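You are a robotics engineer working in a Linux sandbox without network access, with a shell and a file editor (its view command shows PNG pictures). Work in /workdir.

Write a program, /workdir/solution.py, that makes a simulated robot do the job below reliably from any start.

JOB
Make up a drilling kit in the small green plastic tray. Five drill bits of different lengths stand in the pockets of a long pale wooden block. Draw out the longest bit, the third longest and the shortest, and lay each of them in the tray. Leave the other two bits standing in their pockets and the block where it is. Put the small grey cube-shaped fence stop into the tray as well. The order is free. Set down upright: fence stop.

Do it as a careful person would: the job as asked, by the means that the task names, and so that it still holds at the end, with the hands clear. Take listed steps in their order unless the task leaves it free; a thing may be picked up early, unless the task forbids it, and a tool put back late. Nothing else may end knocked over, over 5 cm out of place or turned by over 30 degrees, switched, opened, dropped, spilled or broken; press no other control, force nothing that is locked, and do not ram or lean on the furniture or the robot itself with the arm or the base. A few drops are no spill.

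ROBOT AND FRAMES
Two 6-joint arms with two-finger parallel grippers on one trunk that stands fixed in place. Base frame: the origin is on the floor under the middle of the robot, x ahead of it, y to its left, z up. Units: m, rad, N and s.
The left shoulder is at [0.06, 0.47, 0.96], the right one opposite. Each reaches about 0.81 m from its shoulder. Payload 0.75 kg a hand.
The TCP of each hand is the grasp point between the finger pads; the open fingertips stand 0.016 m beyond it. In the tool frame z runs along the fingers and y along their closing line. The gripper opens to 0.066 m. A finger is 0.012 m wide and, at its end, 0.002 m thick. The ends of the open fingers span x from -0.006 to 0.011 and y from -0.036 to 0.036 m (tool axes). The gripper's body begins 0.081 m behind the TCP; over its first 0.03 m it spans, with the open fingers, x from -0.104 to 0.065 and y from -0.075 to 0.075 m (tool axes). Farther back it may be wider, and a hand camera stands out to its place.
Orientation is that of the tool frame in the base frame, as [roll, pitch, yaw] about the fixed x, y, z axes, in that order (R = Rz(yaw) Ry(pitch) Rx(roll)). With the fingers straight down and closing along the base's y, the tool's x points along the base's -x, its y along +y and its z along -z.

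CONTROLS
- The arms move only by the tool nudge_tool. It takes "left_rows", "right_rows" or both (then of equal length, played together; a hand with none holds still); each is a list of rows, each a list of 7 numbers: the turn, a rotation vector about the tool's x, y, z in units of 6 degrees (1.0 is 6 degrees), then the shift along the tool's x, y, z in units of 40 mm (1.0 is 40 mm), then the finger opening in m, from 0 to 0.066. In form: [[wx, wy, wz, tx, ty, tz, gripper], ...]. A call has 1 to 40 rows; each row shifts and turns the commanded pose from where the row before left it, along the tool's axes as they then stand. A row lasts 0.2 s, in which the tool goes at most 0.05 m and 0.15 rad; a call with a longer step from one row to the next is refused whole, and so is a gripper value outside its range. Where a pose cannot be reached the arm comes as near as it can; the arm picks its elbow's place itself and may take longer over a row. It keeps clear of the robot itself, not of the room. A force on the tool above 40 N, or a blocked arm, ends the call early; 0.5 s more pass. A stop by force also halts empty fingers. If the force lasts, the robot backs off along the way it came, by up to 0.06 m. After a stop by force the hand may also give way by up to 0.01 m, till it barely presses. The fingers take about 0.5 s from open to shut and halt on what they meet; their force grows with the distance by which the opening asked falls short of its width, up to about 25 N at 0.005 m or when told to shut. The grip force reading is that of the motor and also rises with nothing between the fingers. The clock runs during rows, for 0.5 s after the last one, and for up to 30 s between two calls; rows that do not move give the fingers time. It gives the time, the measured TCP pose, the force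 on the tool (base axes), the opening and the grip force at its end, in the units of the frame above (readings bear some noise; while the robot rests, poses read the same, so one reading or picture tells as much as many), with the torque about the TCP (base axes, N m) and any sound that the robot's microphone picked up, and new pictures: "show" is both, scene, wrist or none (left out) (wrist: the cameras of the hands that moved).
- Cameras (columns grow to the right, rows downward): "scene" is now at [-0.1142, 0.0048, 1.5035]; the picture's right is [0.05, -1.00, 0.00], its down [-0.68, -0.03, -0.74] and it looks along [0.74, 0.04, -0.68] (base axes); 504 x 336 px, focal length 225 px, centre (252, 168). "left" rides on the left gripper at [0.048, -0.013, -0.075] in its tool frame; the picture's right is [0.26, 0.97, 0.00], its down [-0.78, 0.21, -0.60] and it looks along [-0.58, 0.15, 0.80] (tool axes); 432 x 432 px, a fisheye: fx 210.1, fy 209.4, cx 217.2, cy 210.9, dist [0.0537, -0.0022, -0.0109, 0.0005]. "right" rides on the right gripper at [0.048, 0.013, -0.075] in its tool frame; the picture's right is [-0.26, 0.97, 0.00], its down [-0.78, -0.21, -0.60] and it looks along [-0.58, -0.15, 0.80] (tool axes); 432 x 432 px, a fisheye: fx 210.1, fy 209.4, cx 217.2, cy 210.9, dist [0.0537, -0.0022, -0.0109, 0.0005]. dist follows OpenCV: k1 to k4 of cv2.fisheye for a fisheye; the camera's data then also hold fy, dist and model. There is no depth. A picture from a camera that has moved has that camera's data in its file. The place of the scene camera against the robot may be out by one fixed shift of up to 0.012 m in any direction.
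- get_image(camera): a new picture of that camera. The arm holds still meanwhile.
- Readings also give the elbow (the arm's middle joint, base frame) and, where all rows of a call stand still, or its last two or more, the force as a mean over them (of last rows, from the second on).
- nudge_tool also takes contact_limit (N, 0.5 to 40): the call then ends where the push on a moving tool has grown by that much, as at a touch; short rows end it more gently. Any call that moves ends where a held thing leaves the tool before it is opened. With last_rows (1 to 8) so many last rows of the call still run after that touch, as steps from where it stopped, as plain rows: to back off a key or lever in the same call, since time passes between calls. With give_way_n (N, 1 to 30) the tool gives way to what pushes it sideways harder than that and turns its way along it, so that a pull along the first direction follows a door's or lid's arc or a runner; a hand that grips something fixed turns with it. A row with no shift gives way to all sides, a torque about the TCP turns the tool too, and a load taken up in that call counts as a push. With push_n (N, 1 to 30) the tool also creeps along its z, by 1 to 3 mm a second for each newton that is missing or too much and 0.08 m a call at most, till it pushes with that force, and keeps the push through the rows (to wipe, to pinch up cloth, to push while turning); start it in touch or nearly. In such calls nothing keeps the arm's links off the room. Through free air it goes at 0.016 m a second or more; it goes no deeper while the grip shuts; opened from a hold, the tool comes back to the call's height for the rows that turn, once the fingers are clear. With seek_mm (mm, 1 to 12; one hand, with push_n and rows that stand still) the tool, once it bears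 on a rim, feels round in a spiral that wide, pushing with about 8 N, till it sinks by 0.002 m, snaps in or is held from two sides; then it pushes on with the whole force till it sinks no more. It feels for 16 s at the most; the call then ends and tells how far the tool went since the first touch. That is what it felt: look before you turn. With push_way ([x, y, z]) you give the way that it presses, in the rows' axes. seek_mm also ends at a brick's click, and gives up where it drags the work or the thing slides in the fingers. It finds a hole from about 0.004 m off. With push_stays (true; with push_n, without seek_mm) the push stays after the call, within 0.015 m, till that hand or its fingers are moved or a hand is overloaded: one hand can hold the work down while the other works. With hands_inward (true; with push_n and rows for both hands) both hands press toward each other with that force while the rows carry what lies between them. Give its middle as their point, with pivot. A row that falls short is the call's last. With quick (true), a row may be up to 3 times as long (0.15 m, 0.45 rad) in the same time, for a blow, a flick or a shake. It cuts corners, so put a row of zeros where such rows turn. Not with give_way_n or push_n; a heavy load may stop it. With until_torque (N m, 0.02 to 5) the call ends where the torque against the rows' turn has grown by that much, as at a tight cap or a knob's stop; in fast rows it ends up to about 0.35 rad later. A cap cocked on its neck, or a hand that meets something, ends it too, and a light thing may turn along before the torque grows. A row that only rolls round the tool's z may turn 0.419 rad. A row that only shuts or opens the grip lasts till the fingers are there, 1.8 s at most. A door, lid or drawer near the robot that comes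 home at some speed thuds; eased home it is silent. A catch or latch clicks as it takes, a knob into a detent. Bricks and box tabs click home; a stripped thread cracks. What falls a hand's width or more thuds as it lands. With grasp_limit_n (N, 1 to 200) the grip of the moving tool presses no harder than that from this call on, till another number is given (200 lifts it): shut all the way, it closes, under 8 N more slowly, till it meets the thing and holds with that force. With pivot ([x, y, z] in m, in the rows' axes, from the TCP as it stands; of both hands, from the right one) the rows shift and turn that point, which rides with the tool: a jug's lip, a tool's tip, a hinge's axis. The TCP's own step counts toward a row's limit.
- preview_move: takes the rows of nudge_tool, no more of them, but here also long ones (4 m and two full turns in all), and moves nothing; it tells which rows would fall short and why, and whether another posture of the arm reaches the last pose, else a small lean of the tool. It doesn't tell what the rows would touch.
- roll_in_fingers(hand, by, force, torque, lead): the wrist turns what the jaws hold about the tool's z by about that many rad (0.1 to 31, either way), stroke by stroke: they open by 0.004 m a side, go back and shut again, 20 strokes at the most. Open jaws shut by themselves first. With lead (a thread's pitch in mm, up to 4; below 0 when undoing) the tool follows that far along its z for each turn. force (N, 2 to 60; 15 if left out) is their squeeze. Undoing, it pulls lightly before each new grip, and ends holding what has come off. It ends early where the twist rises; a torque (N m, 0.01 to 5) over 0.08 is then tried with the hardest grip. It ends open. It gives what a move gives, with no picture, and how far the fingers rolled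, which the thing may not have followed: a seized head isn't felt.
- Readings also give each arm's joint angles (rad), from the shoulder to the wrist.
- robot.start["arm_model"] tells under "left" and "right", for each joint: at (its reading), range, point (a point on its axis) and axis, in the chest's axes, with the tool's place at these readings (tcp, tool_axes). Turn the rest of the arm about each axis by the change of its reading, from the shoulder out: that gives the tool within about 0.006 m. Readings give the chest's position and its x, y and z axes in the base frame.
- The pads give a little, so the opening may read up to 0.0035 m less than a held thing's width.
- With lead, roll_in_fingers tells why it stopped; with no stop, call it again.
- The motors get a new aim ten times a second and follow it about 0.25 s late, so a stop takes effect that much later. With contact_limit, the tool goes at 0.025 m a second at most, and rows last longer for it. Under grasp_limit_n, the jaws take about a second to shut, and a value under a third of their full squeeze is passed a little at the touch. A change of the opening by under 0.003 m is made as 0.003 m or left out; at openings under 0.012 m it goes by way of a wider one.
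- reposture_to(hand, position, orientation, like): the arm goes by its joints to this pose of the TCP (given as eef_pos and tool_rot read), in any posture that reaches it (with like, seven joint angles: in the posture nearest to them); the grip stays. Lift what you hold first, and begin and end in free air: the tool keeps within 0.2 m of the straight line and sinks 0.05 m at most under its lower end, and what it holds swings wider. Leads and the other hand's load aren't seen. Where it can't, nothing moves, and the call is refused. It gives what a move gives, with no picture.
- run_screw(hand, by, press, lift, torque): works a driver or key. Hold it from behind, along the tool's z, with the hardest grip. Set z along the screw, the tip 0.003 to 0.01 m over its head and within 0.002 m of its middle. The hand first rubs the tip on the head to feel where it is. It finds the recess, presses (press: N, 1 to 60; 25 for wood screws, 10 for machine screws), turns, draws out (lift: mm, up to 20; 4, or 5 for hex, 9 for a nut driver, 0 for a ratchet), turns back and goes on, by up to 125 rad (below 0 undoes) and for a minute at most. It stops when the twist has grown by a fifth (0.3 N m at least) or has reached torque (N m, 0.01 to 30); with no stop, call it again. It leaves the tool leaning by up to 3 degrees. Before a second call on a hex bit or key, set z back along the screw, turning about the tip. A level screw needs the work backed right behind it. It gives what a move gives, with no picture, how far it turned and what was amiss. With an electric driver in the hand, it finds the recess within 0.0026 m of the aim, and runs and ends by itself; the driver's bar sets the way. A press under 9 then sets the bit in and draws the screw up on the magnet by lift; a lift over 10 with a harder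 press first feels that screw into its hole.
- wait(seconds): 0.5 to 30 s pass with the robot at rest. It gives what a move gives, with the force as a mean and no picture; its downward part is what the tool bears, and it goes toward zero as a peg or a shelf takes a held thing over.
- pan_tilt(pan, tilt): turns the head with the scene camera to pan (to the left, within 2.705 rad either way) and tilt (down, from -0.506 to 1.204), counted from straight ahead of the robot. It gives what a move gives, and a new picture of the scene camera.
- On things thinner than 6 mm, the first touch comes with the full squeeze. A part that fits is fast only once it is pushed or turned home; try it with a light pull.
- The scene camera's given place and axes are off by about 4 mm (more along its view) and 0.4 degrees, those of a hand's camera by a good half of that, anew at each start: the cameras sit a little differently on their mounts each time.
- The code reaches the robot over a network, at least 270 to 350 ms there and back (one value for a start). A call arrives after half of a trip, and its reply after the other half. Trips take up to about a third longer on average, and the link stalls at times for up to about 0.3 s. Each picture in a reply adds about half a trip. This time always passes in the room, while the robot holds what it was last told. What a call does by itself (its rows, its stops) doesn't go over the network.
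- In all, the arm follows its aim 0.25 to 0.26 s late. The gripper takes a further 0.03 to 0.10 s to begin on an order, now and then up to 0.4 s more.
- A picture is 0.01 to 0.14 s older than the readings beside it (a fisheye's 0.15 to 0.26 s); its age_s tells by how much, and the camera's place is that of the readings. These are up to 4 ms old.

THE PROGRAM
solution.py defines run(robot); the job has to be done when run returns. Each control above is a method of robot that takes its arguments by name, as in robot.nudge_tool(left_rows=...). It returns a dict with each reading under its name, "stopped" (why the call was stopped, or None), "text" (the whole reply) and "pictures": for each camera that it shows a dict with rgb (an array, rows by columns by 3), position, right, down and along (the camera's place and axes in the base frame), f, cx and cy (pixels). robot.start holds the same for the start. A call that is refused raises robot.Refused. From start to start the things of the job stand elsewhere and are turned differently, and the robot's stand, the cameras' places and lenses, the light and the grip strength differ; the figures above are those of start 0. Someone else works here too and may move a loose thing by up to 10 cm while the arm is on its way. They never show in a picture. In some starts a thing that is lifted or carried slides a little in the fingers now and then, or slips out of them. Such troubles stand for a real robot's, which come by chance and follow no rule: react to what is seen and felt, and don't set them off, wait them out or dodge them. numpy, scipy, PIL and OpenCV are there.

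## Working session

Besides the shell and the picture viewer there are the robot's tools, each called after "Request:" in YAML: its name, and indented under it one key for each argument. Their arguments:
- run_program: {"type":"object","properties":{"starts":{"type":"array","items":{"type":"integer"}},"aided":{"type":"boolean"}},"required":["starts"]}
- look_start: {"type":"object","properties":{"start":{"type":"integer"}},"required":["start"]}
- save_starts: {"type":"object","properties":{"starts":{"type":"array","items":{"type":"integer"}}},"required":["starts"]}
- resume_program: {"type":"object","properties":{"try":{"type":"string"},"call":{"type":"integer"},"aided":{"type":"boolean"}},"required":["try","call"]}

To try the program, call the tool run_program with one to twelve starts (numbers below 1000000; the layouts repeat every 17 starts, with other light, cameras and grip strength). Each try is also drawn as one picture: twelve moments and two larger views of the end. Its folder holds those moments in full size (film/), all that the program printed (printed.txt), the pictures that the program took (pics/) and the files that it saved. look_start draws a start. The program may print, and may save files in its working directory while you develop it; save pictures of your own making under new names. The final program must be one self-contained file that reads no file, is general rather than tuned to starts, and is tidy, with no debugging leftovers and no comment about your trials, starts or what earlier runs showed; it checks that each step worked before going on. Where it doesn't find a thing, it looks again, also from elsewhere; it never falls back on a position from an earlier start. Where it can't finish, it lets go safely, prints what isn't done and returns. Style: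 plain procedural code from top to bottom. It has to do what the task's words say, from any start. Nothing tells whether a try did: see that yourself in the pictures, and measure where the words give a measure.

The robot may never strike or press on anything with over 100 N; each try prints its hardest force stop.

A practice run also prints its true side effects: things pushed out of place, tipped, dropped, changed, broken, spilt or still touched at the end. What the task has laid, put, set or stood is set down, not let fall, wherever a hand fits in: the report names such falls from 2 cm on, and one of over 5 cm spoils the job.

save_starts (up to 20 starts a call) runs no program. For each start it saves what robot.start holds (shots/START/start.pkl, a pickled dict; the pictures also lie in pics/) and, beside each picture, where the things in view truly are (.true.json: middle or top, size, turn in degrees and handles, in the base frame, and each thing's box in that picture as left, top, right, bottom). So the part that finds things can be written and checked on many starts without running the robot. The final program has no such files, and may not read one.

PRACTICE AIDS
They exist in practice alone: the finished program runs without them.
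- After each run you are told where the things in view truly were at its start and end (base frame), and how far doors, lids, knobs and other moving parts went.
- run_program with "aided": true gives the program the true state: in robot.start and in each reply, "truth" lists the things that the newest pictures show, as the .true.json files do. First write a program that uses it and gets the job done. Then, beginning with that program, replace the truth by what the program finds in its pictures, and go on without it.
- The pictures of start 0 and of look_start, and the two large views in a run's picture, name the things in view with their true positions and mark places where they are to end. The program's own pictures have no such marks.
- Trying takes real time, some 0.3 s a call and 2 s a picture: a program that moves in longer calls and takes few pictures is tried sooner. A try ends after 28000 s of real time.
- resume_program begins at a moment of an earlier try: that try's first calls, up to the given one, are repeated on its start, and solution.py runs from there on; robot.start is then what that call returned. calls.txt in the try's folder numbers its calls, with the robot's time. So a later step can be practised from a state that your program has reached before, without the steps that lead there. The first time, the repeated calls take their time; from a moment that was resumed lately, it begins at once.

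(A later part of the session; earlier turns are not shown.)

View /workdir/my/z1.png

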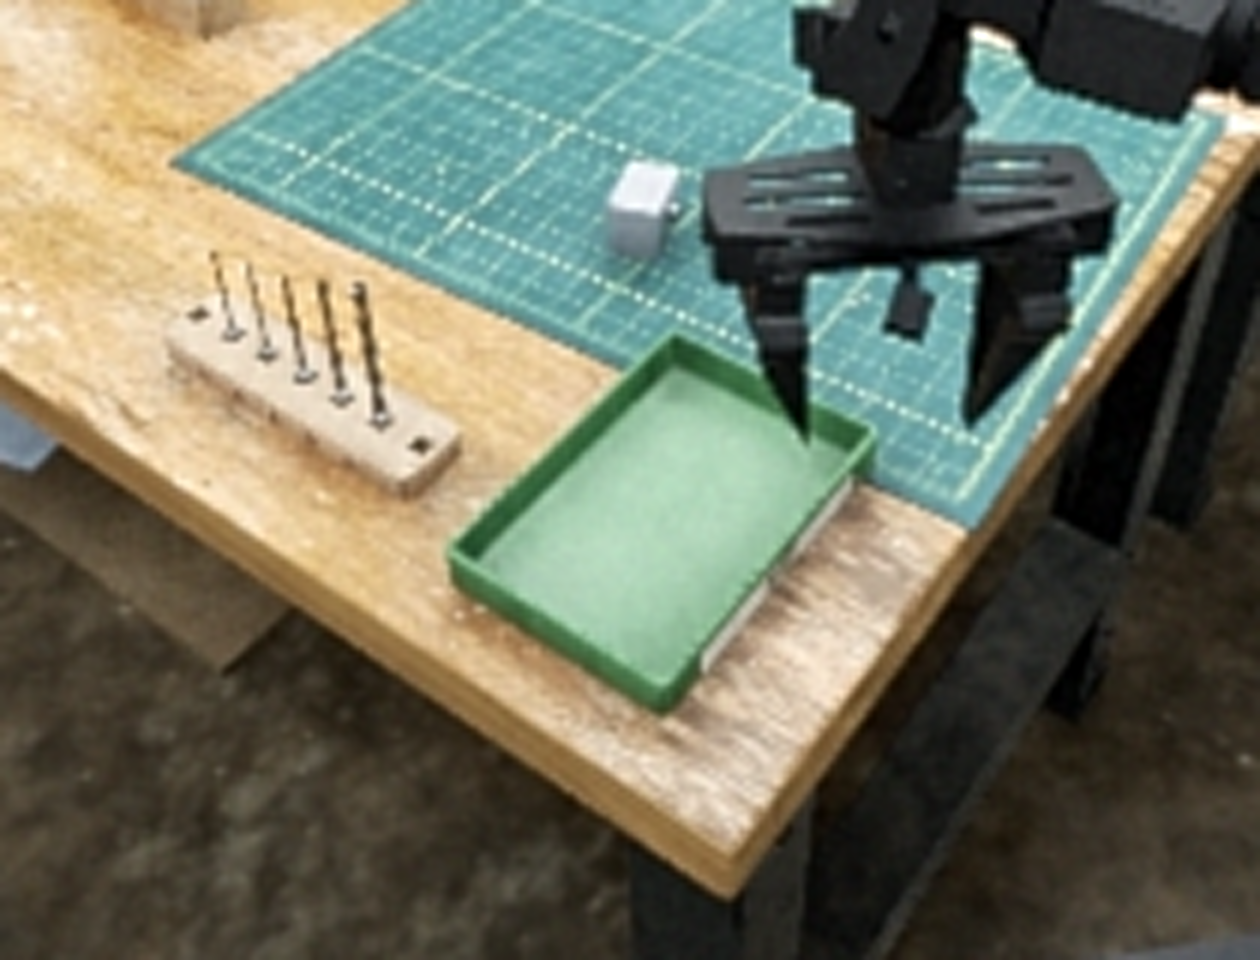

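View /workdir/my/lefts.png

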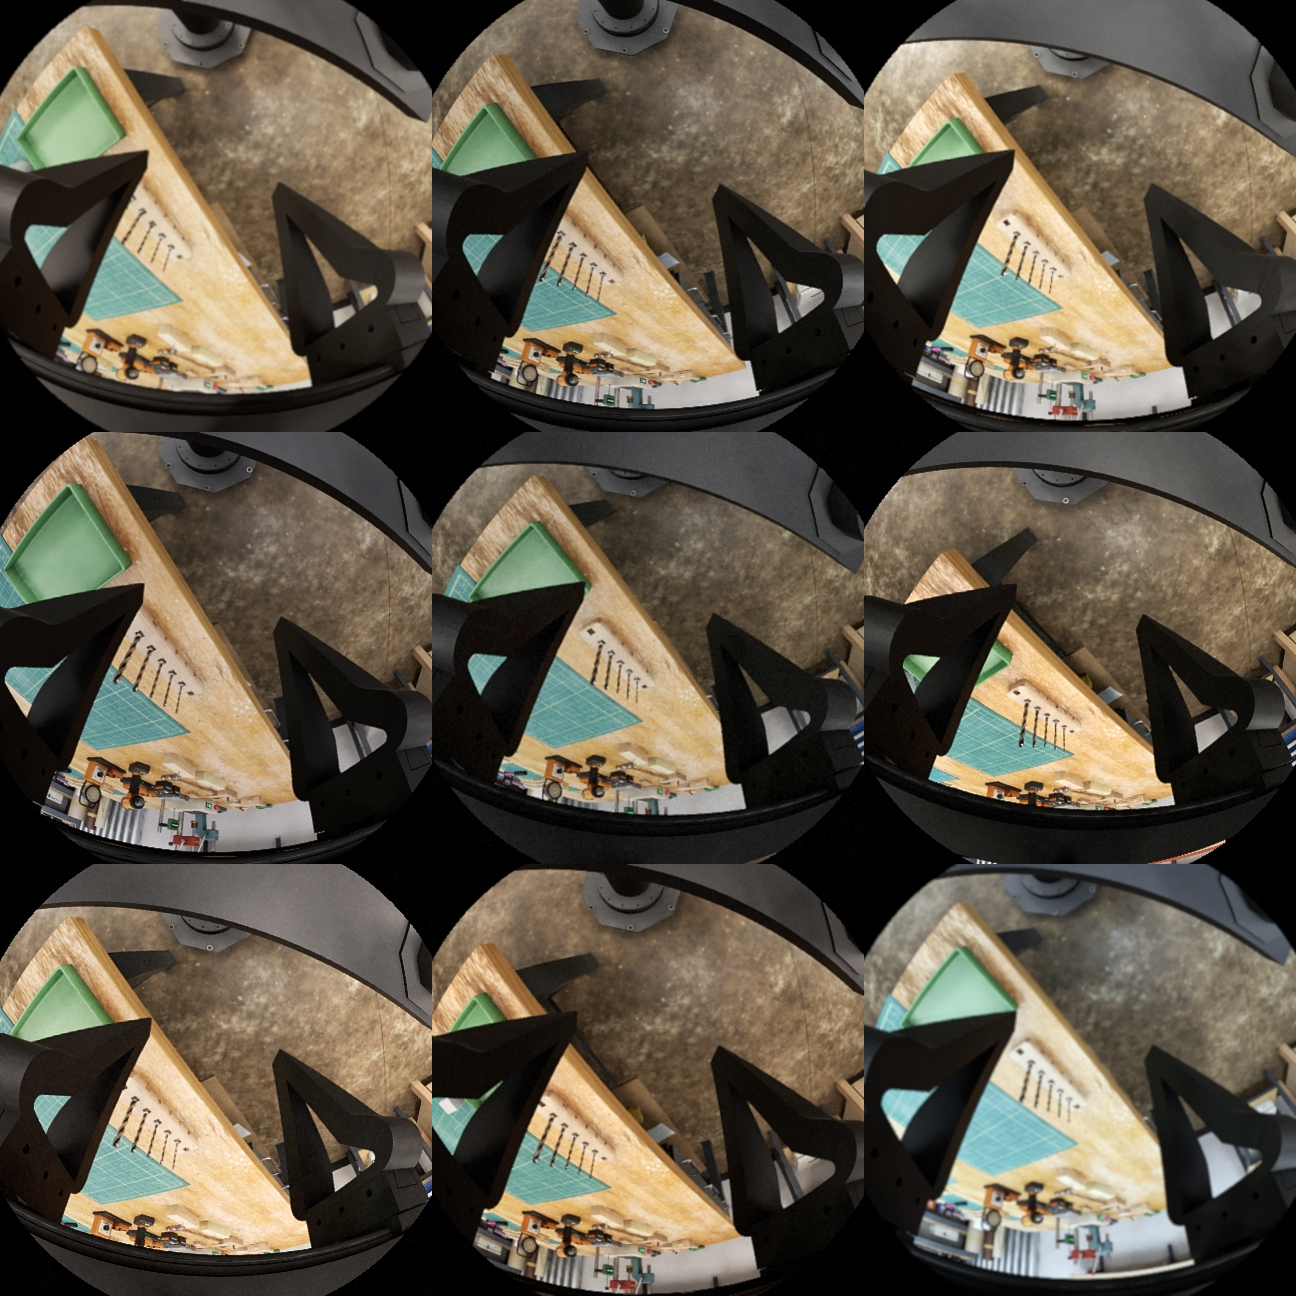

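View /workdir/my/rights.png

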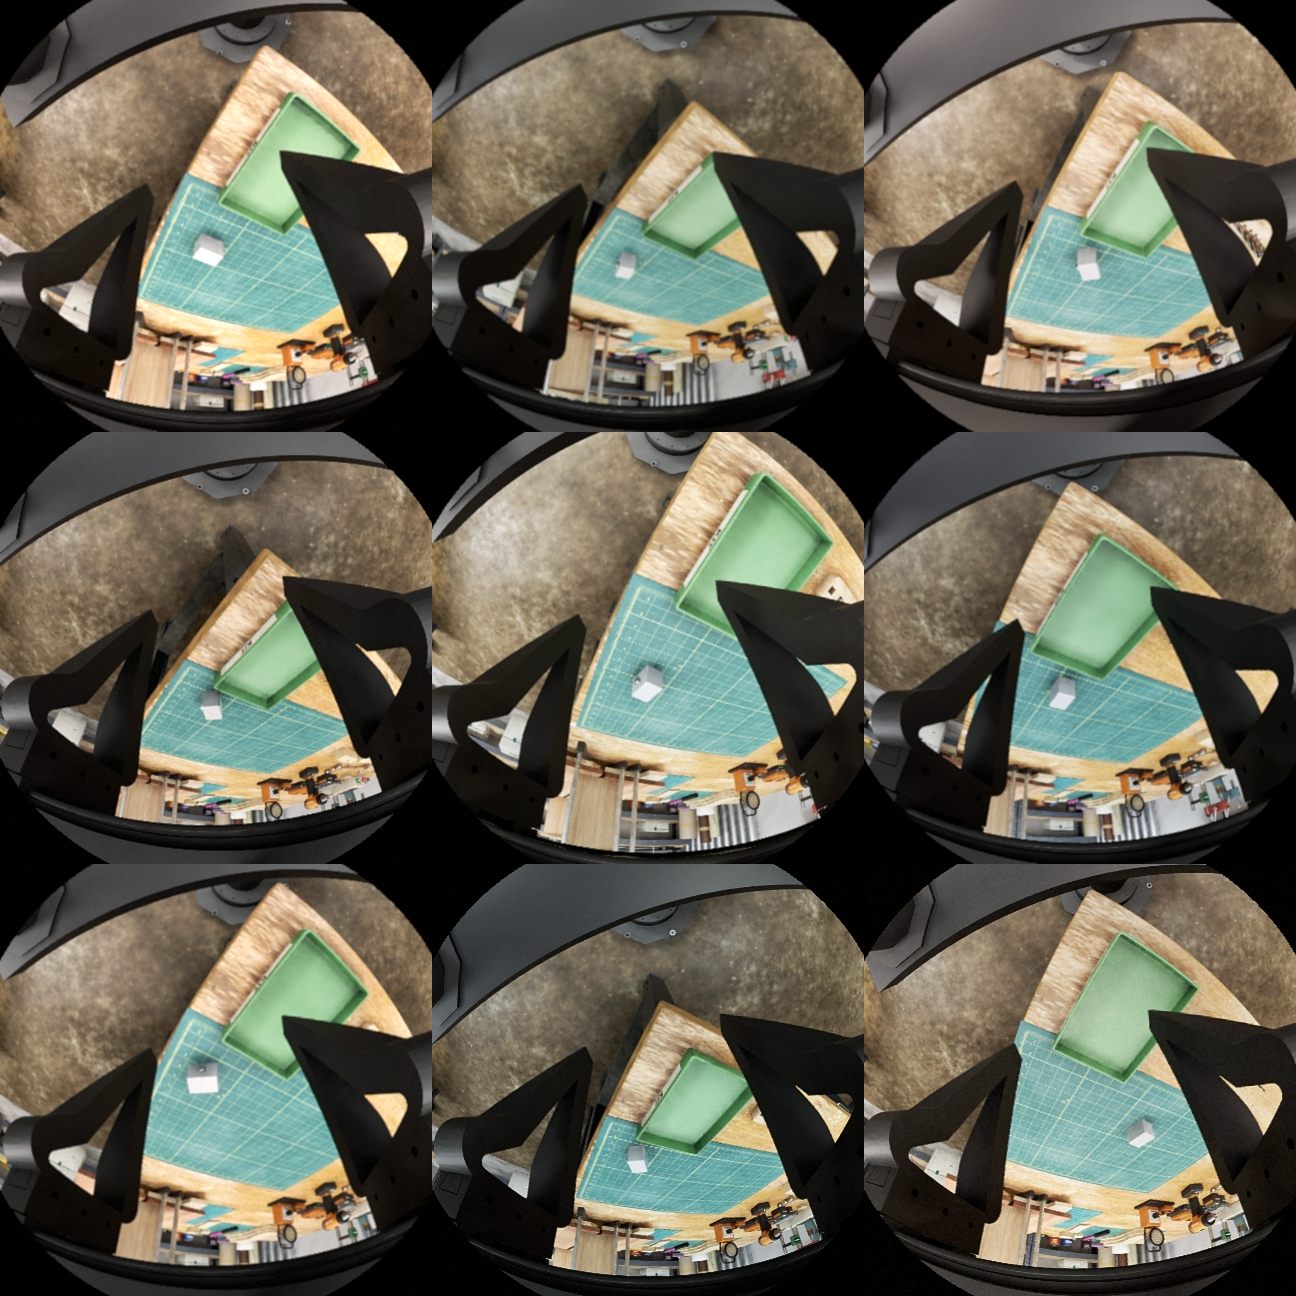

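```bash
cd /workdir; cat > kin.py <<'EOF'
import numpy as np
from scipy.spatial.transform import Rotation as Rot
def Rz(a): return Rot.from_rotvec([0,0,a]).as_matrix()
def Ry(a): return Rot.from_rotvec([0,a,0]).as_matrix()
def Rx(a): return Rot.from_rotvec([a,0,0]).as_matrix()
SH={'left':np.array([0.06,0.47,0.96]),'right':np.array([0.06,-0.47,0.96])}
SG={'left':-1,'right':1}
L1,L2,L3,OFF=0.3059,0.300,0.1998,0.1974
def fk(h,q):
    s=SG[h]; A=Rz(s*q[0])
    e=SH[h]+A@Ry(q[1]+OFF)@[0,0,L1]
    F=A@Ry(q[1]+q[3]); w=e+F@[0,0,L2]
    R=F@Rz(s*q[4])@Ry(q[5])@Rz(s*q[6])
    return w+R@[0,0,L3],R
def ik(h,p,R,flip=False):
    s=SG[h]; w=p-R[:,2]*L3-SH[h]; d=np.linalg.norm(w)
    if d>=L1+L2: return None
    az=np.arctan2(w[1],w[0]); pit=np.arctan2(np.hypot(w[0],w[1]),w[2])
    a=np.arccos((L1**2+d*d-L2**2)/(2*L1*d)); b=np.arccos((L2**2+d*d-L1**2)/(2*L2*d))
    q1=pit-a-OFF; q3=pit+b-q1
    M=(Rz(az)@Ry(pit+b)).T@R
    x,y,z=Rot.from_matrix(M).as_euler('ZYZ')
    if flip: x,y,z=(x+2*np.pi)%(2*np.pi)-np.pi,-y,(z+2*np.pi)%(2*np.pi)-np.pi
    return np.array([s*az,q1,0,q3,s*x,y,s*z])
def aim(head,tilt,roll=0): return Rz(head)@Ry(np.pi-tilt)@Rz(roll)
EOF
python3 -c "
from kin import *
import pickle,json,glob
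np.set_printoptions(precision=3,suppress=True,linewidth=150)
for i in range(3):
    s=pickle.load(open(f'shots/{i}/start.pkl','rb'))
    for h in SH:
        p,R=fk(h,s[h+'_joint angles']); print(p-s[h+'_eef_pos'],(Rot.from_matrix(R).inv()*Rot.from_euler('xyz',s[h+'_tool_rot'])).as_rotvec(), ik(h,p,R)-s[h+'_joint angles'])
d=np.radians
for b in [(0.467,0.014),(0.502,0.12),(0.608,0.085),(0.537,0.014),(0.467,0.085)]:
    print('bit0',b)
    r=np.array([.7071,.7071,0]);u=np.array([.7071,-.7071,0])
    for th in (45,):
      for k,z in ((0,.96),(2,.94),(4,.93)):
        p=np.array([*b,z])+r*.03*k
        print('  grasp',th,k,np.degrees(ik('left',p,aim(d(-45),d(th)))))
    t=np.array([*b,.885])+[-.078,-.149,0]
    for v in (.035,-.025):
      for ph in (35,):
        q=ik('left',t-u*.05+r*v,aim(d(-45),d(ph),np.pi))
        print('  place',v,ph,None if q is None else np.degrees(q))
"

```

```text
[0. 0. 0.] [-0.    -0.001  0.   ] [ 0.  0.  0. -0. -0.  0. -0.]
[ 0.001  0.    -0.001] [-0.001 -0.002  0.   ] [ 0. -0.  0.  0. -0. -0.  0.]
[0. 0. 0.] [ 0.    -0.002 -0.002] [-0.  0.  0. -0. -0.  0. -0.]
[ 0. -0.  0.] [ 0.001 -0.002 -0.   ] [ 0.  0.  0.  0. -0. -0.  0.]
[ 0.     0.    -0.001] [-0.    -0.002 -0.001] [ 0. -0.  0.  0. -0. -0. -0.]
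[ 0.  0. -0.] [ 0.    -0.    -0.001] [ 0. -0.  0.  0.  0. -0.  0.]
bit0 (0.467, 0.014)
  grasp 45 0 [49.226 26.5    0.    83.052 -6.903 25.689  9.217]
  grasp 45 2 [41.906 27.807  0.    84.952  5.752 22.385 -7.511]
  grasp 45 4 [ 34.685  29.84    0.     83.542  18.752  23.195 -24.664]
  place 0.035 35 [  62.901   40.076    0.      69.849  -16.795   37.6   -151.73 ]
  place -0.025 35 [  68.942   44.796    0.      61.051  -19.847   43.282 -145.29 ]
bit0 (0.502, 0.12)
  grasp 45 0 [ 36.17   18.259   0.     96.319  17.12   21.639 -22.246]
  grasp 45 2 [ 28.373  22.135   0.     94.387  31.504  22.781 -41.394]
  grasp 45 4 [ 21.158  26.518   0.     89.233  38.768  27.159 -52.901]
  place 0.035 35 [  52.726   27.174    0.      92.999  -10.343   25.434 -164.299]
  place -0.025 35 [  60.126   29.148    0.      89.557  -18.301   28.467 -151.303]
bit0 (0.608, 0.085)
  grasp 45 0 [ 32.466  39.151   0.     61.113  14.997  36.37  -21.107]
  grasp 45 2 [ 26.323  44.114   0.     55.93   21.345  38.471 -30.455]
  grasp 45 4 [ 20.593  51.019   0.     44.87   24.63   44.515 -35.893]
  place 0.035 35 [  46.077   45.492    0.      59.741   -0.966   39.776 -178.375]
  place -0.025 35 [  52.341   46.577    0.      57.693   -6.397   41.129 -169.149]
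bit0 (0.537, 0.014)
  grasp 45 0 [43.359 36.266  0.    66.263  2.159 32.501 -2.982]
  grasp 45 2 [ 36.785  38.492   0.     66.214  11.286  31.082 -15.528]
  grasp 45 4 [ 30.421  41.776   0.     62.198  18.865  33.401 -26.343]
  place 0.035 35 [  56.471   48.286    0.      54.451   -9.591   43.206 -163.54 ]
  place -0.025 35 [  62.378   52.669    0.      46.061  -13.267   48.288 -156.706]
bit0 (0.467, 0.085)
  grasp 45 0 [42.872 17.452  0.    97.568  4.391 20.054 -5.63 ]
  grasp 45 2 [ 34.772  20.208   0.     97.501  22.545  19.116 -28.688]
  grasp 45 4 [ 27.062  23.52    0.     94.258  34.907  22.368 -45.727]
  place 0.035 35 [  58.861   28.708    0.      90.328  -17.126   27.815 -153.328]
  place -0.025 35 [  65.876   31.766    0.      84.93   -22.598   32.134 -143.235]
```

```bash
cd /workdir; cat > explore1.py <<'EOF'
import pickle
np.set_printoptions(precision=4,suppress=True,linewidth=170)
LOG=[]
def pose(r,h): return np.array(r[h+'_eef_pos']),Rot.from_euler('xyz',r[h+'_tool_rot']).as_matrix()
def rep(tag,r,h,p=None,R=None):
    q,S=pose(r,h)
    print(tag,'t',r['time'],'pos',q,'err',None if p is None else (q-p)*1000,None if R is None else np.degrees(Rot.from_matrix(S@R.T).as_rotvec()),'F',r[h+'_ft_force'],'gap',r[h+'_finger_gap'],r['stopped'])
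    LOG.append((tag,r))
def goto(robot,h,p,R):
    q=ik(h,p,R)
    return robot.reposture_to(hand=h,position=list(map(float,p)),orientation=list(map(float,Rot.from_matrix(R).as_euler('xyz'))),like=list(map(float,q)))
def run(robot):
    d=np.radians
    print(robot.start['truth'])
    p=np.array([0.25,-0.55,1.12]);R=aim(d(0),d(10))
    r=goto(robot,'right',p,R); rep('park',r,'right',p,R); print(r['text'])
    r=robot.pan_tilt(pan=0.0,tilt=0.75); rep('pan',r,'right'); print(r['text']); print(r['truth'])
    T={t['name']:t for t in r['truth'] if 'centre' in t}
    c=np.array(T['drill bit block']['centre']); c[2]=0.95
    R=aim(d(-45),d(45)); p=c-R[:,2]*0.10
    r=goto(robot,'left',p,R); rep('pre',r,'left',p,R)
    z=[0,0,0,0,0,0,0.066]
    for k in range(2):
        r=robot.nudge_tool(left_rows=[z]*2,show='wrist' if k==1 else 'none'); rep('zero',r,'left',p,R)
    print(r['text'])
    for k in range(2):
        r=robot.nudge_tool(left_rows=[[0,0,0,0,0,0.25,0.066]]*3+[z]*2,show='both'); p=p+R[:,2]*0.03; rep('fwd',r,'left',p,R)
    for k in range(4):
        r=robot.nudge_tool(left_rows=[[0,0,0,0,0.05,0,0.066]]+[z]*2); p=p+R[:,1]*0.002; rep('side+',r,'left',p,R)
    for k in range(4):
        r=robot.nudge_tool(left_rows=[[0,0,0,0,-0.05,0,0.066]]+[z]*2); p=p-R[:,1]*0.002; rep('side-',r,'left',p,R)
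    r=robot.nudge_tool(left_rows=[[0,0,0,0,0,0,0.026]]*3,show='wrist'); rep('narrow',r,'left',p,R)
    r=robot.nudge_tool(left_rows=[[0,0,0,0,0,0,0.0]]*3,show='wrist'); rep('shut',r,'left',p,R)
    r=robot.nudge_tool(left_rows=[[0,0,0,0,0,-0.5,0.066]]*5+[z]*2); p=p-R[:,2]*0.1; rep('back',r,'left',p,R)
    c=np.array(T['kit tray']['centre']); R=aim(d(-50),d(35),np.pi); p=c+[-0.035,0.035,0.13]
    r=goto(robot,'left',p,R); rep('tray',r,'left',p,R)
    r=robot.nudge_tool(left_rows=[z]*2,show='both'); rep('zero',r,'left',p,R)
    v=R.T@[0,0,-1]*0.5
    r=robot.nudge_tool(left_rows=[[0,0,0,*v,0.02]]*4+[[0,0,0,0,0,0,0.02]]*2,show='both'); p=p-[0,0,0.08]; rep('down',r,'left',p,R)
    r=robot.nudge_tool(left_rows=[[0,0,0,*-v,0.02]]*7); p=p+[0,0,0.14]; rep('up',r,'left',p,R)
    p=np.array([0.25,0.55,1.12]);R=aim(d(0),d(10))
    r=goto(robot,'left',p,R); rep('park',r,'left',p,R)
    c=np.array(T['fence stop']['centre']); R=aim(d(T['fence stop']['yaw']+90),d(40)); p=c-R[:,2]*0.12
    r=goto(robot,'right',p,R); rep('stop',r,'right',p,R)
    r=robot.nudge_tool(right_rows=[z]*2,show='both'); rep('zero',r,'right',p,R)
    r=robot.nudge_tool(right_rows=[[0,0,0,0,0,0.5,0.066]]*3+[z]*2,show='both'); p=p+R[:,2]*0.06; rep('fwd',r,'right',p,R)
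    pickle.dump(LOG,open('log.pkl','wb'))
EOF
cat kin.py explore1.py > solution.py
```

```text
(no output)
```

Request:
run_program:
  starts: [11]
  aided: true

```text
start 11: the program crashed; ended at 4 s after 2 calls; force stops 0; side effects: none; picture: runs/002_start11/film.png
truly, at the start (base frame, m): 10 mm drill bit middle [0.502, 0.05, 0.924], turned -135.0 degrees; kit tray top [0.424, -0.099, 0.866], turned -45.0 degrees; 6 mm drill bit middle [0.544, 0.092, 0.912], turned -135.0 degrees; fence stop middle [0.664, -0.124, 0.884], turned -25.0 degrees; kit tray middle [0.424, -0.099, 0.877], turned -45.0 degrees; 8 mm drill bit middle [0.523, 0.071, 0.918], turned -135.0 degrees; drill bit block middle [0.544, 0.092, 0.872], turned -135.0 degrees; 5 mm drill bit middle [0.566, 0.113, 0.909], turned -135.0 degrees
truly, at the end (base frame, m): 10 mm drill bit middle [0.502, 0.05, 0.924], turned -135.0 degrees; kit tray top [0.424, -0.099, 0.866], turned -45.0 degrees; 6 mm drill bit middle [0.544, 0.092, 0.912], turned -135.0 degrees; fence stop middle [0.664, -0.124, 0.884], turned -25.0 degrees
7121, 1.0871]
left_tool_rot: [-3.122, -0.03, -3.141]
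left_ft_force: [1.5, 1.8, 2.3]
left_wrist_torque: [-0.21, 0.12, -0.04]
left_finger_gap: 0.066
left_finger_force: 0.0
left_joint angles: [-0.723, 0.049, 0.0, 1.422, -0.005, 1.707, -0.723]
left_elbow: [0.1159, 0.5191, 1.257]
right_eef_pos: [0.2534, -0.5516, 1.1172]
right_tool_rot: [3.135, 0.161, -3.14]
right_ft_force: [9.2, -2.4, 7.3]
right_wrist_torque: [-0.24, -0.18, -0.07]
right_finger_gap: 0.066
right_finger_force: 0.0
right_joint angles: [-0.475, -0.565, 0.0, 1.904, 0.079, 1.663, -0.464]
right_elbow: [-0.0382, -0.4199, 1.2453]
chest position: [0.0002, 0.0, 0.96]
chest axes: [[1.0, 0.0, 0.0], [0.0, 1.0, 0.0], [0.0, 0.0, 1.0]]
head pan, tilt: [-0.159, 0.674]
pan t 3.9 pos [ 0.2518 -0.5508  1.1168] err None None F [8.8, -3.1, 9.3] gap 0.066 None
time: 3.9
left_eef_pos: [0.3338, 0.712, 1.0871]
left_tool_rot: [-3.121, -0.028, -3.141]
left_ft_force: [-3.2, -5.0, -5.2]
left_wrist_torque: [0.22, -0.09, 0.02]
left_finger_gap: 0.066
left_finger_force: 0.1
left_joint angles: [-0.723, 0.049, 0.0, 1.422, -0.002, 1.707, -0.723]
left_elbow: [0.1159, 0.5191, 1.257]
right_eef_pos: [0.2518, -0.5508, 1.1168]
right_tool_rot: [3.135, 0.161, 3.141]
right_ft_force: [8.8, -3.1, 9.3]
right_wrist_torque: [0.13, 0.15, 0.01]
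right_finger_gap: 0.066
right_finger_force: 0.1
right_joint angles: [-0.476, -0.571, 0.0, 1.908, 0.08, 1.665, -0.464]
right_elbow: [-0.0399, -0.4189, 1.245]
chest position: [0.0002, 0.0, 0.96]
chest axes: [[1.0, 0.0, 0.0], [0.0, 1.0, 0.0], [0.0, 0.0, 1.0]]
head pan, tilt: [-0.002, 0.75]
[{'name': '10 mm drill bit', 'centre': [0.502, 0.05, 0.924], 'size': [0.01, 0.01, 0.12], 'yaw': -135.0, 'tilt': 0, 'foot_top_z': [0.864, 0.984]}, {'name': 'kit tray', 'top': [0.424, -0.099, 0.866], 'size': [0.188, 0.128], 'yaw': -45.0}, {'name': '6 mm drill bit', 'centre': [0.544, 0.092, 0.912], 'size': [0.009, 0.008, 0.096], 'yaw': -135.0, 'tilt': 0, 'foot_top_z': [0.864, 0.96]}, {'name': 'fence stop', 'centre': [0.664, -0.124, 0.884], 'size': [0.05, 0.042, 0.042], 'yaw': -25.0, 'tilt': 0, 'foot_top_z': [0.863, 0.905]}]
Traceback (most recent call last):
  File "solution.py", line 44, in run
    c=np.array(T['drill bit block']['centre']); c[2]=0.95
               ~^^^^^^^^^^^^^^^^^^^
KeyError: 'drill bit block'
```

```bash
cd /workdir; sed -i "s/T={t\['name'\]:t for t in r\['truth'\] if 'centre' in t}/T={t['name']:t for t in robot.start['truth'] if 'centre' in t}/; s/; print(r\['text'\])//; s/; print(r\['truth'\])//; s/    print(robot.start\['truth'\])//" explore1.py; cat kin.py explore1.py > solution.py
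```

```text
(no output)
```

Request:
run_program:
  starts: [11]
  aided: true

```text
start 11: the program ran to its end; ended at 49 s after 26 calls; force stops 0; side effects: none; picture: runs/003_start11/film.png
truly, at the start (base frame, m): 10 mm drill bit middle [0.502, 0.05, 0.924], turned -135.0 degrees; kit tray top [0.424, -0.099, 0.866], turned -45.0 degrees; 6 mm drill bit middle [0.544, 0.092, 0.912], turned -135.0 degrees; fence stop middle [0.664, -0.124, 0.884], turned -25.0 degrees; kit tray middle [0.424, -0.099, 0.877], turned -45.0 degrees; 8 mm drill bit middle [0.523, 0.071, 0.918], turned -135.0 degrees; drill bit block middle [0.544, 0.092, 0.872], turned -135.0 degrees; 5 mm drill bit middle [0.566, 0.113, 0.909], turned -135.0 degrees
truly, at the end (base frame, m): 10 mm drill bit middle [0.502, 0.05, 0.924], turned -135.0 degrees; kit tray top [0.424, -0.099, 0.866], turned -45.0 degrees; 6 mm drill bit middle [0.544, 0.092, 0.912], turned -135.0 degrees; fence stop middle [0.664, -0.124, 0.884], turned -25.0 degrees; cutting mat middle [0.767, -0.182, 0.861], turned -132.0 degrees; kit tray middle [0.424, -0.099, 0.877], turned -45.0 degrees; 8 mm drill bit middle [0.523, 0.071, 0.918], turned -135.0 degrees; drill bit block middle [0.544, 0.092, 0.872], turned -135.0 degrees
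.161 ] F [-14.6, 10.2, -0.6] gap 0.066 None
side+ t 15.1 pos [0.5216 0.1164 0.9678] err [ -3.8142   2.9858 -10.4843] [0.7138 1.1001 0.0112] F [-15.0, 10.2, -2.8] gap 0.066 None
side+ t 16.5 pos [0.5231 0.1166 0.9691] err [-3.7284  1.7716 -9.1843] [0.5929 0.978  0.0108] F [-16.3, 9.4, -2.2] gap 0.066 None
side+ t 17.9 pos [0.5256 0.1179 0.9694] err [-2.6426  1.6574 -8.8843] [0.5929 0.978  0.0108] F [-16.1, 9.3, -3.8] gap 0.066 None
side+ t 19.4 pos [0.527  0.1191 0.9689] err [-2.6569  1.4431 -9.3843] [ 0.6223  0.9489 -0.0063] F [-16.7, 9.1, -2.4] gap 0.066 None
side- t 20.8 pos [0.5272 0.119  0.969 ] err [-1.0426  2.7574 -9.2843] [ 0.5416  0.8675 -0.0066] F [-3.2, 2.6, 2.3] gap 0.066 None
side- t 22.3 pos [0.5263 0.1177 0.969 ] err [-0.5284  2.8716 -9.2843] [ 0.5933  0.9777 -0.0465] F [-0.6, 2.0, 2.1] gap 0.066 None
side- t 23.7 pos [0.5247 0.116  0.9687] err [-0.7142  2.5858 -9.5843] [0.6332 1.0187 0.011 ] F [-2.9, 3.5, 2.1] gap 0.066 None
side- t 25.1 pos [0.5237 0.1144 0.9683] err [-0.3     2.4    -9.9843] [ 0.6337  1.0184 -0.0463] F [-3.1, 3.2, 0.8] gap 0.066 None
narrow t 26.8 pos [0.5239 0.1148 0.9681] err [ -0.1      2.8    -10.1843] [0.9652 0.9307 0.0126] F [-4.2, 4.0, 0.4] gap 0.026 None
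shut t 28.6 pos [0.5241 0.1143 0.9683] err [ 0.1     2.3    -9.9843] [0.7611 0.9724 0.074 ] F [-1.4, 1.1, 2.7] gap 0.0 None
back t 31.0 pos [0.4755 0.1599 1.0293] err [  1.5     -2.1    -19.6949] [ 1.3032  1.8077 -0.238 ] F [14.3, -10.9, 0.1] gap 0.066 None
tray t 33.9 pos [ 0.3891 -0.0617  0.9959] err [  0.1   2.3 -11.1] [0.9906 1.1235 0.3483] F [-12.5, 23.9, -6.7] gap 0.066 None
zero t 35.2 pos [ 0.389  -0.0619  0.9959] err [  0.    2.1 -11.1] [1.0839 1.0134 0.2732] F [-5.1, 10.4, 0.0] gap 0.066 None
down t 37.6 pos [ 0.3895 -0.0613  0.9237] err [ 0.5  2.7 -3.3] [0.6294 0.3078 0.2124] F [4.0, -5.4, 6.6] gap 0.0199 None
up t 40.1 pos [ 0.3897 -0.0621  1.0488] err [  0.7   1.9 -18.2] [1.7336 0.8647 0.5178] F [-9.2, 18.5, -11.1] gap 0.0199 None
park t 43.0 pos [0.2535 0.5519 1.1178] err [ 3.5  1.9 -2.2] [-0.2003  0.6044 -0.527 ] F [9.7, 4.0, 8.5] gap 0.0199 None
stop t 45.5 pos [ 0.6288 -0.197   0.9649] err [ -2.6015  -3.0924 -11.0253] [-0.9811  1.4265  0.0302] F [-24.0, -8.6, -4.1] gap 0.066 None
zero t 46.7 pos [ 0.63   -0.1962  0.9652] err [ -1.4015  -2.2924 -10.7253] [-0.7471  1.1174 -0.1128] F [-16.2, -4.9, -1.2] gap 0.066 None
fwd t 48.9 pos [ 0.6454 -0.1606  0.92  ] err [-2.3008 -1.6462 -9.9627] [-0.704   1.3422  0.0687] F [-27.4, -10.8, -1.3] gap 0.066 None
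```

```bash
cd /workdir; ls runs/003_start11 runs/003_start11/*/; cat runs/003_start11/calls.txt | cut -c1-150 | head -8; grep -E "^(park|pre|zero|fwd)" runs/003_start11/printed.txt; cat runs/003_start11/pics/*left.true.json | tail -c 1500
```

```text
runs/003_start11:
calls.txt
film
film.png
log.pkl
pics
printed.txt
solution.py

runs/003_start11/film/:
00_0s.png
01_4s.png
02_9s.png
03_13s.png
04_19s.png
05_25s.png
06_31s.png
07_35s.png
08_38s.png
09_47s.png
10_49s.png
11_49s.png

runs/003_start11/pics/:
000_left.json
000_left.png
000_right.json
000_right.png
000_scene.json
000_scene.png
002_scene.json
002_scene.png
005_left.json
005_left.png
007_left.json
007_left.png
007_scene.json
007_scene.png
008_left.json
008_left.png
008_scene.json
008_scene.png
019_left.json
019_left.png
020_left.json
020_left.png
024_left.json
024_left.png
024_scene.json
024_scene.png
025_left.json
025_left.png
025_scene.json
025_scene.png
030_right.json
030_right.png
030_scene.json
030_scene.png
031_right.json
031_right.png
031_scene.json
031_scene.png
1 2.4 s reposture_to
2 3.9 s pan_tilt
3 6.6 s reposture_to
4 7.8 s nudge_tool
5 9.0 s nudge_tool
6 11.1 s nudge_tool
7 13.3 s nudge_tool
8 15.1 s nudge_tool
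park t 2.4 pos [ 0.2531 -0.5515  1.1175] err [ 3.1 -1.5 -2.5] [ 0.3732  0.8897 -0.0285] F [9.3, -2.4, 7.4] gap 0.066 None
pre t 6.6 pos [0.4945 0.1433 1.0188] err [ 0.5     1.3    -1.9107] [0.357  0.3235 0.1274] F [3.6, -1.1, 6.6] gap 0.066 None
zero t 7.8 pos [0.4938 0.1429 1.0178] err [-0.2     0.9    -2.9107] [0.2363 0.4439 0.0158] F [1.8, -1.4, 7.9] gap 0.066 None
zero t 9.0 pos [0.4937 0.143  1.0173] err [-0.3     1.     -3.4107] [0.3168 0.5253 0.0732] F [1.5, -0.7, 5.7] gap 0.066 None
fwd t 11.1 pos [0.5063 0.1302 0.9887] err [ -2.7      3.2    -10.7975] [0.8739 1.2638 0.1263] F [-14.0, 9.5, -0.6] gap 0.066 None
fwd t 13.3 pos [0.5204 0.1175 0.9668] err [ -3.6      5.5    -11.4843] [0.8143 1.3225 0.161 ] F [-14.6, 10.2, -0.6] gap 0.066 None
zero t 35.2 pos [ 0.389  -0.0619  0.9959] err [  0.    2.1 -11.1] [1.0839 1.0134 0.2732] F [-5.1, 10.4, 0.0] gap 0.066 None
park t 43.0 pos [0.2535 0.5519 1.1178] err [ 3.5  1.9 -2.2] [-0.2003  0.6044 -0.527 ] F [9.7, 4.0, 8.5] gap 0.0199 None
zero t 46.7 pos [ 0.63   -0.1962  0.9652] err [ -1.4015  -2.2924 -10.7253] [-0.7471  1.1174 -0.1128] F [-16.2, -4.9, -1.2] gap 0.066 None
fwd t 48.9 pos [ 0.6454 -0.1606  0.92  ] err [-2.3008 -1.6462 -9.9627] [-0.704   1.3422  0.0687] F [-27.4, -10.8, -1.3] gap 0.066 None
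cat: 'runs/003_start11/pics/*left.true.json': No such file or directory
```

View /workdir/runs/003_start11/film.png

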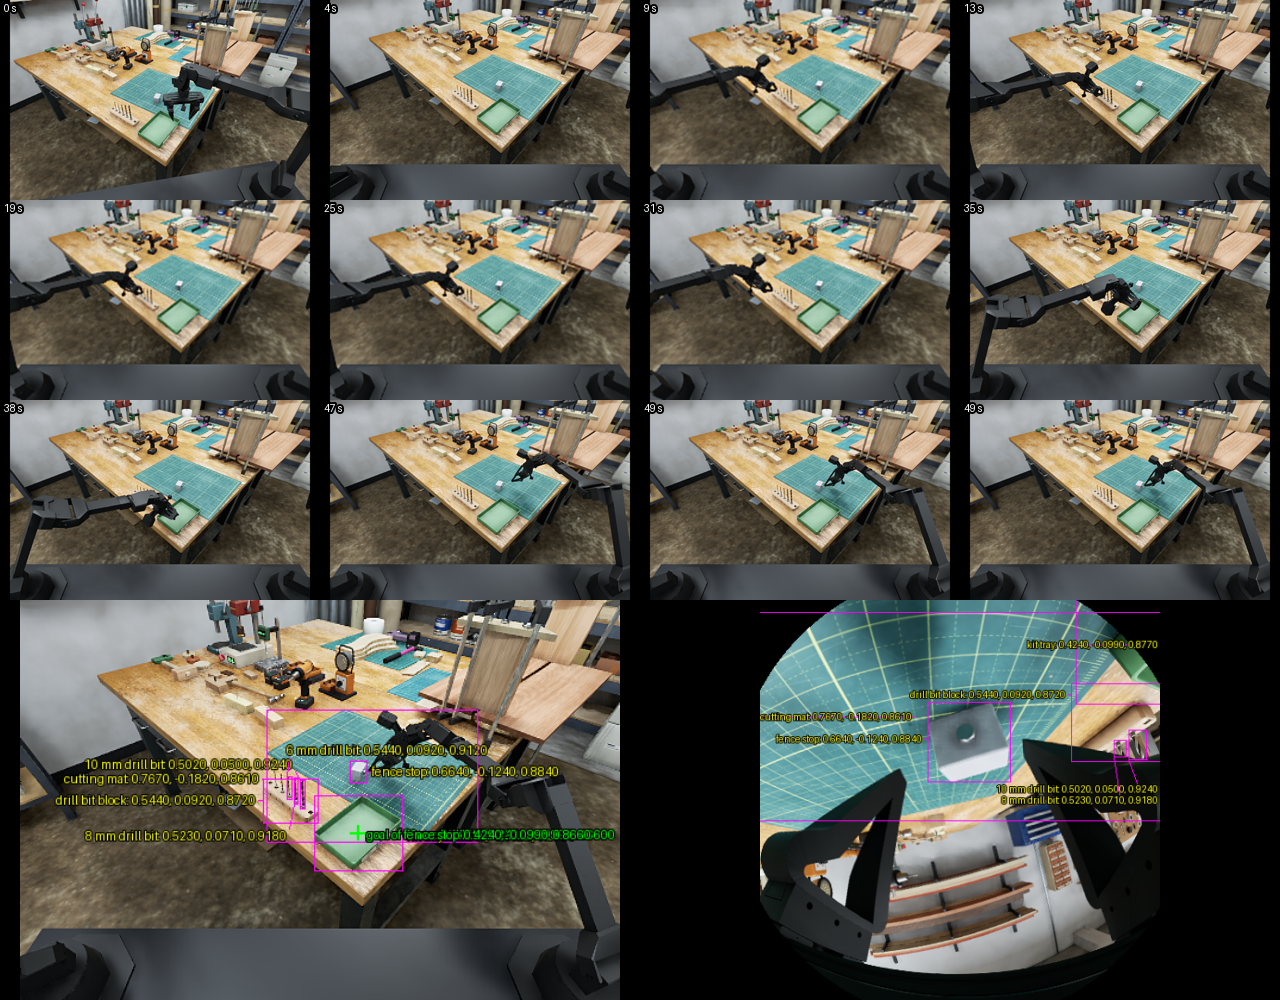

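```bash
cd /workdir; cat > mont.py <<'EOF'
import sys,cv2,numpy as np
def mont(ims,out,cols=3,scale=1.0):
    ims=[cv2.imread(i) if isinstance(i,str) else i for i in ims]
    H=max(i.shape[0] for i in ims);W=max(i.shape[1] for i in ims)
    ims=[np.pad(i if i.ndim==3 else np.dstack([i]*3),((0,H-i.shape[0]),(0,W-i.shape[1]),(0,0))) for i in ims]
    while len(ims)%cols: ims.append(ims[0]*0)
    m=np.vstack([np.hstack(ims[r:r+cols]) for r in range(0,len(ims),cols)])
    if scale!=1: m=cv2.resize(m,None,fx=scale,fy=scale,interpolation=cv2.INTER_CUBIC if scale>1 else cv2.INTER_AREA)
    cv2.imwrite(out,m)
if __name__=='__main__': mont(sys.argv[4:],sys.argv[1],int(sys.argv[2]),float(sys.argv[3]))
EOF
cd runs/003_start11/pics; python3 ../../../mont.py ../../../my/m.png 3 1.15 005_left.png 007_left.png 008_left.png 019_left.png 020_left.png 024_left.png 025_left.png 030_right.png 031_right.png
```

```text
(no output)
```

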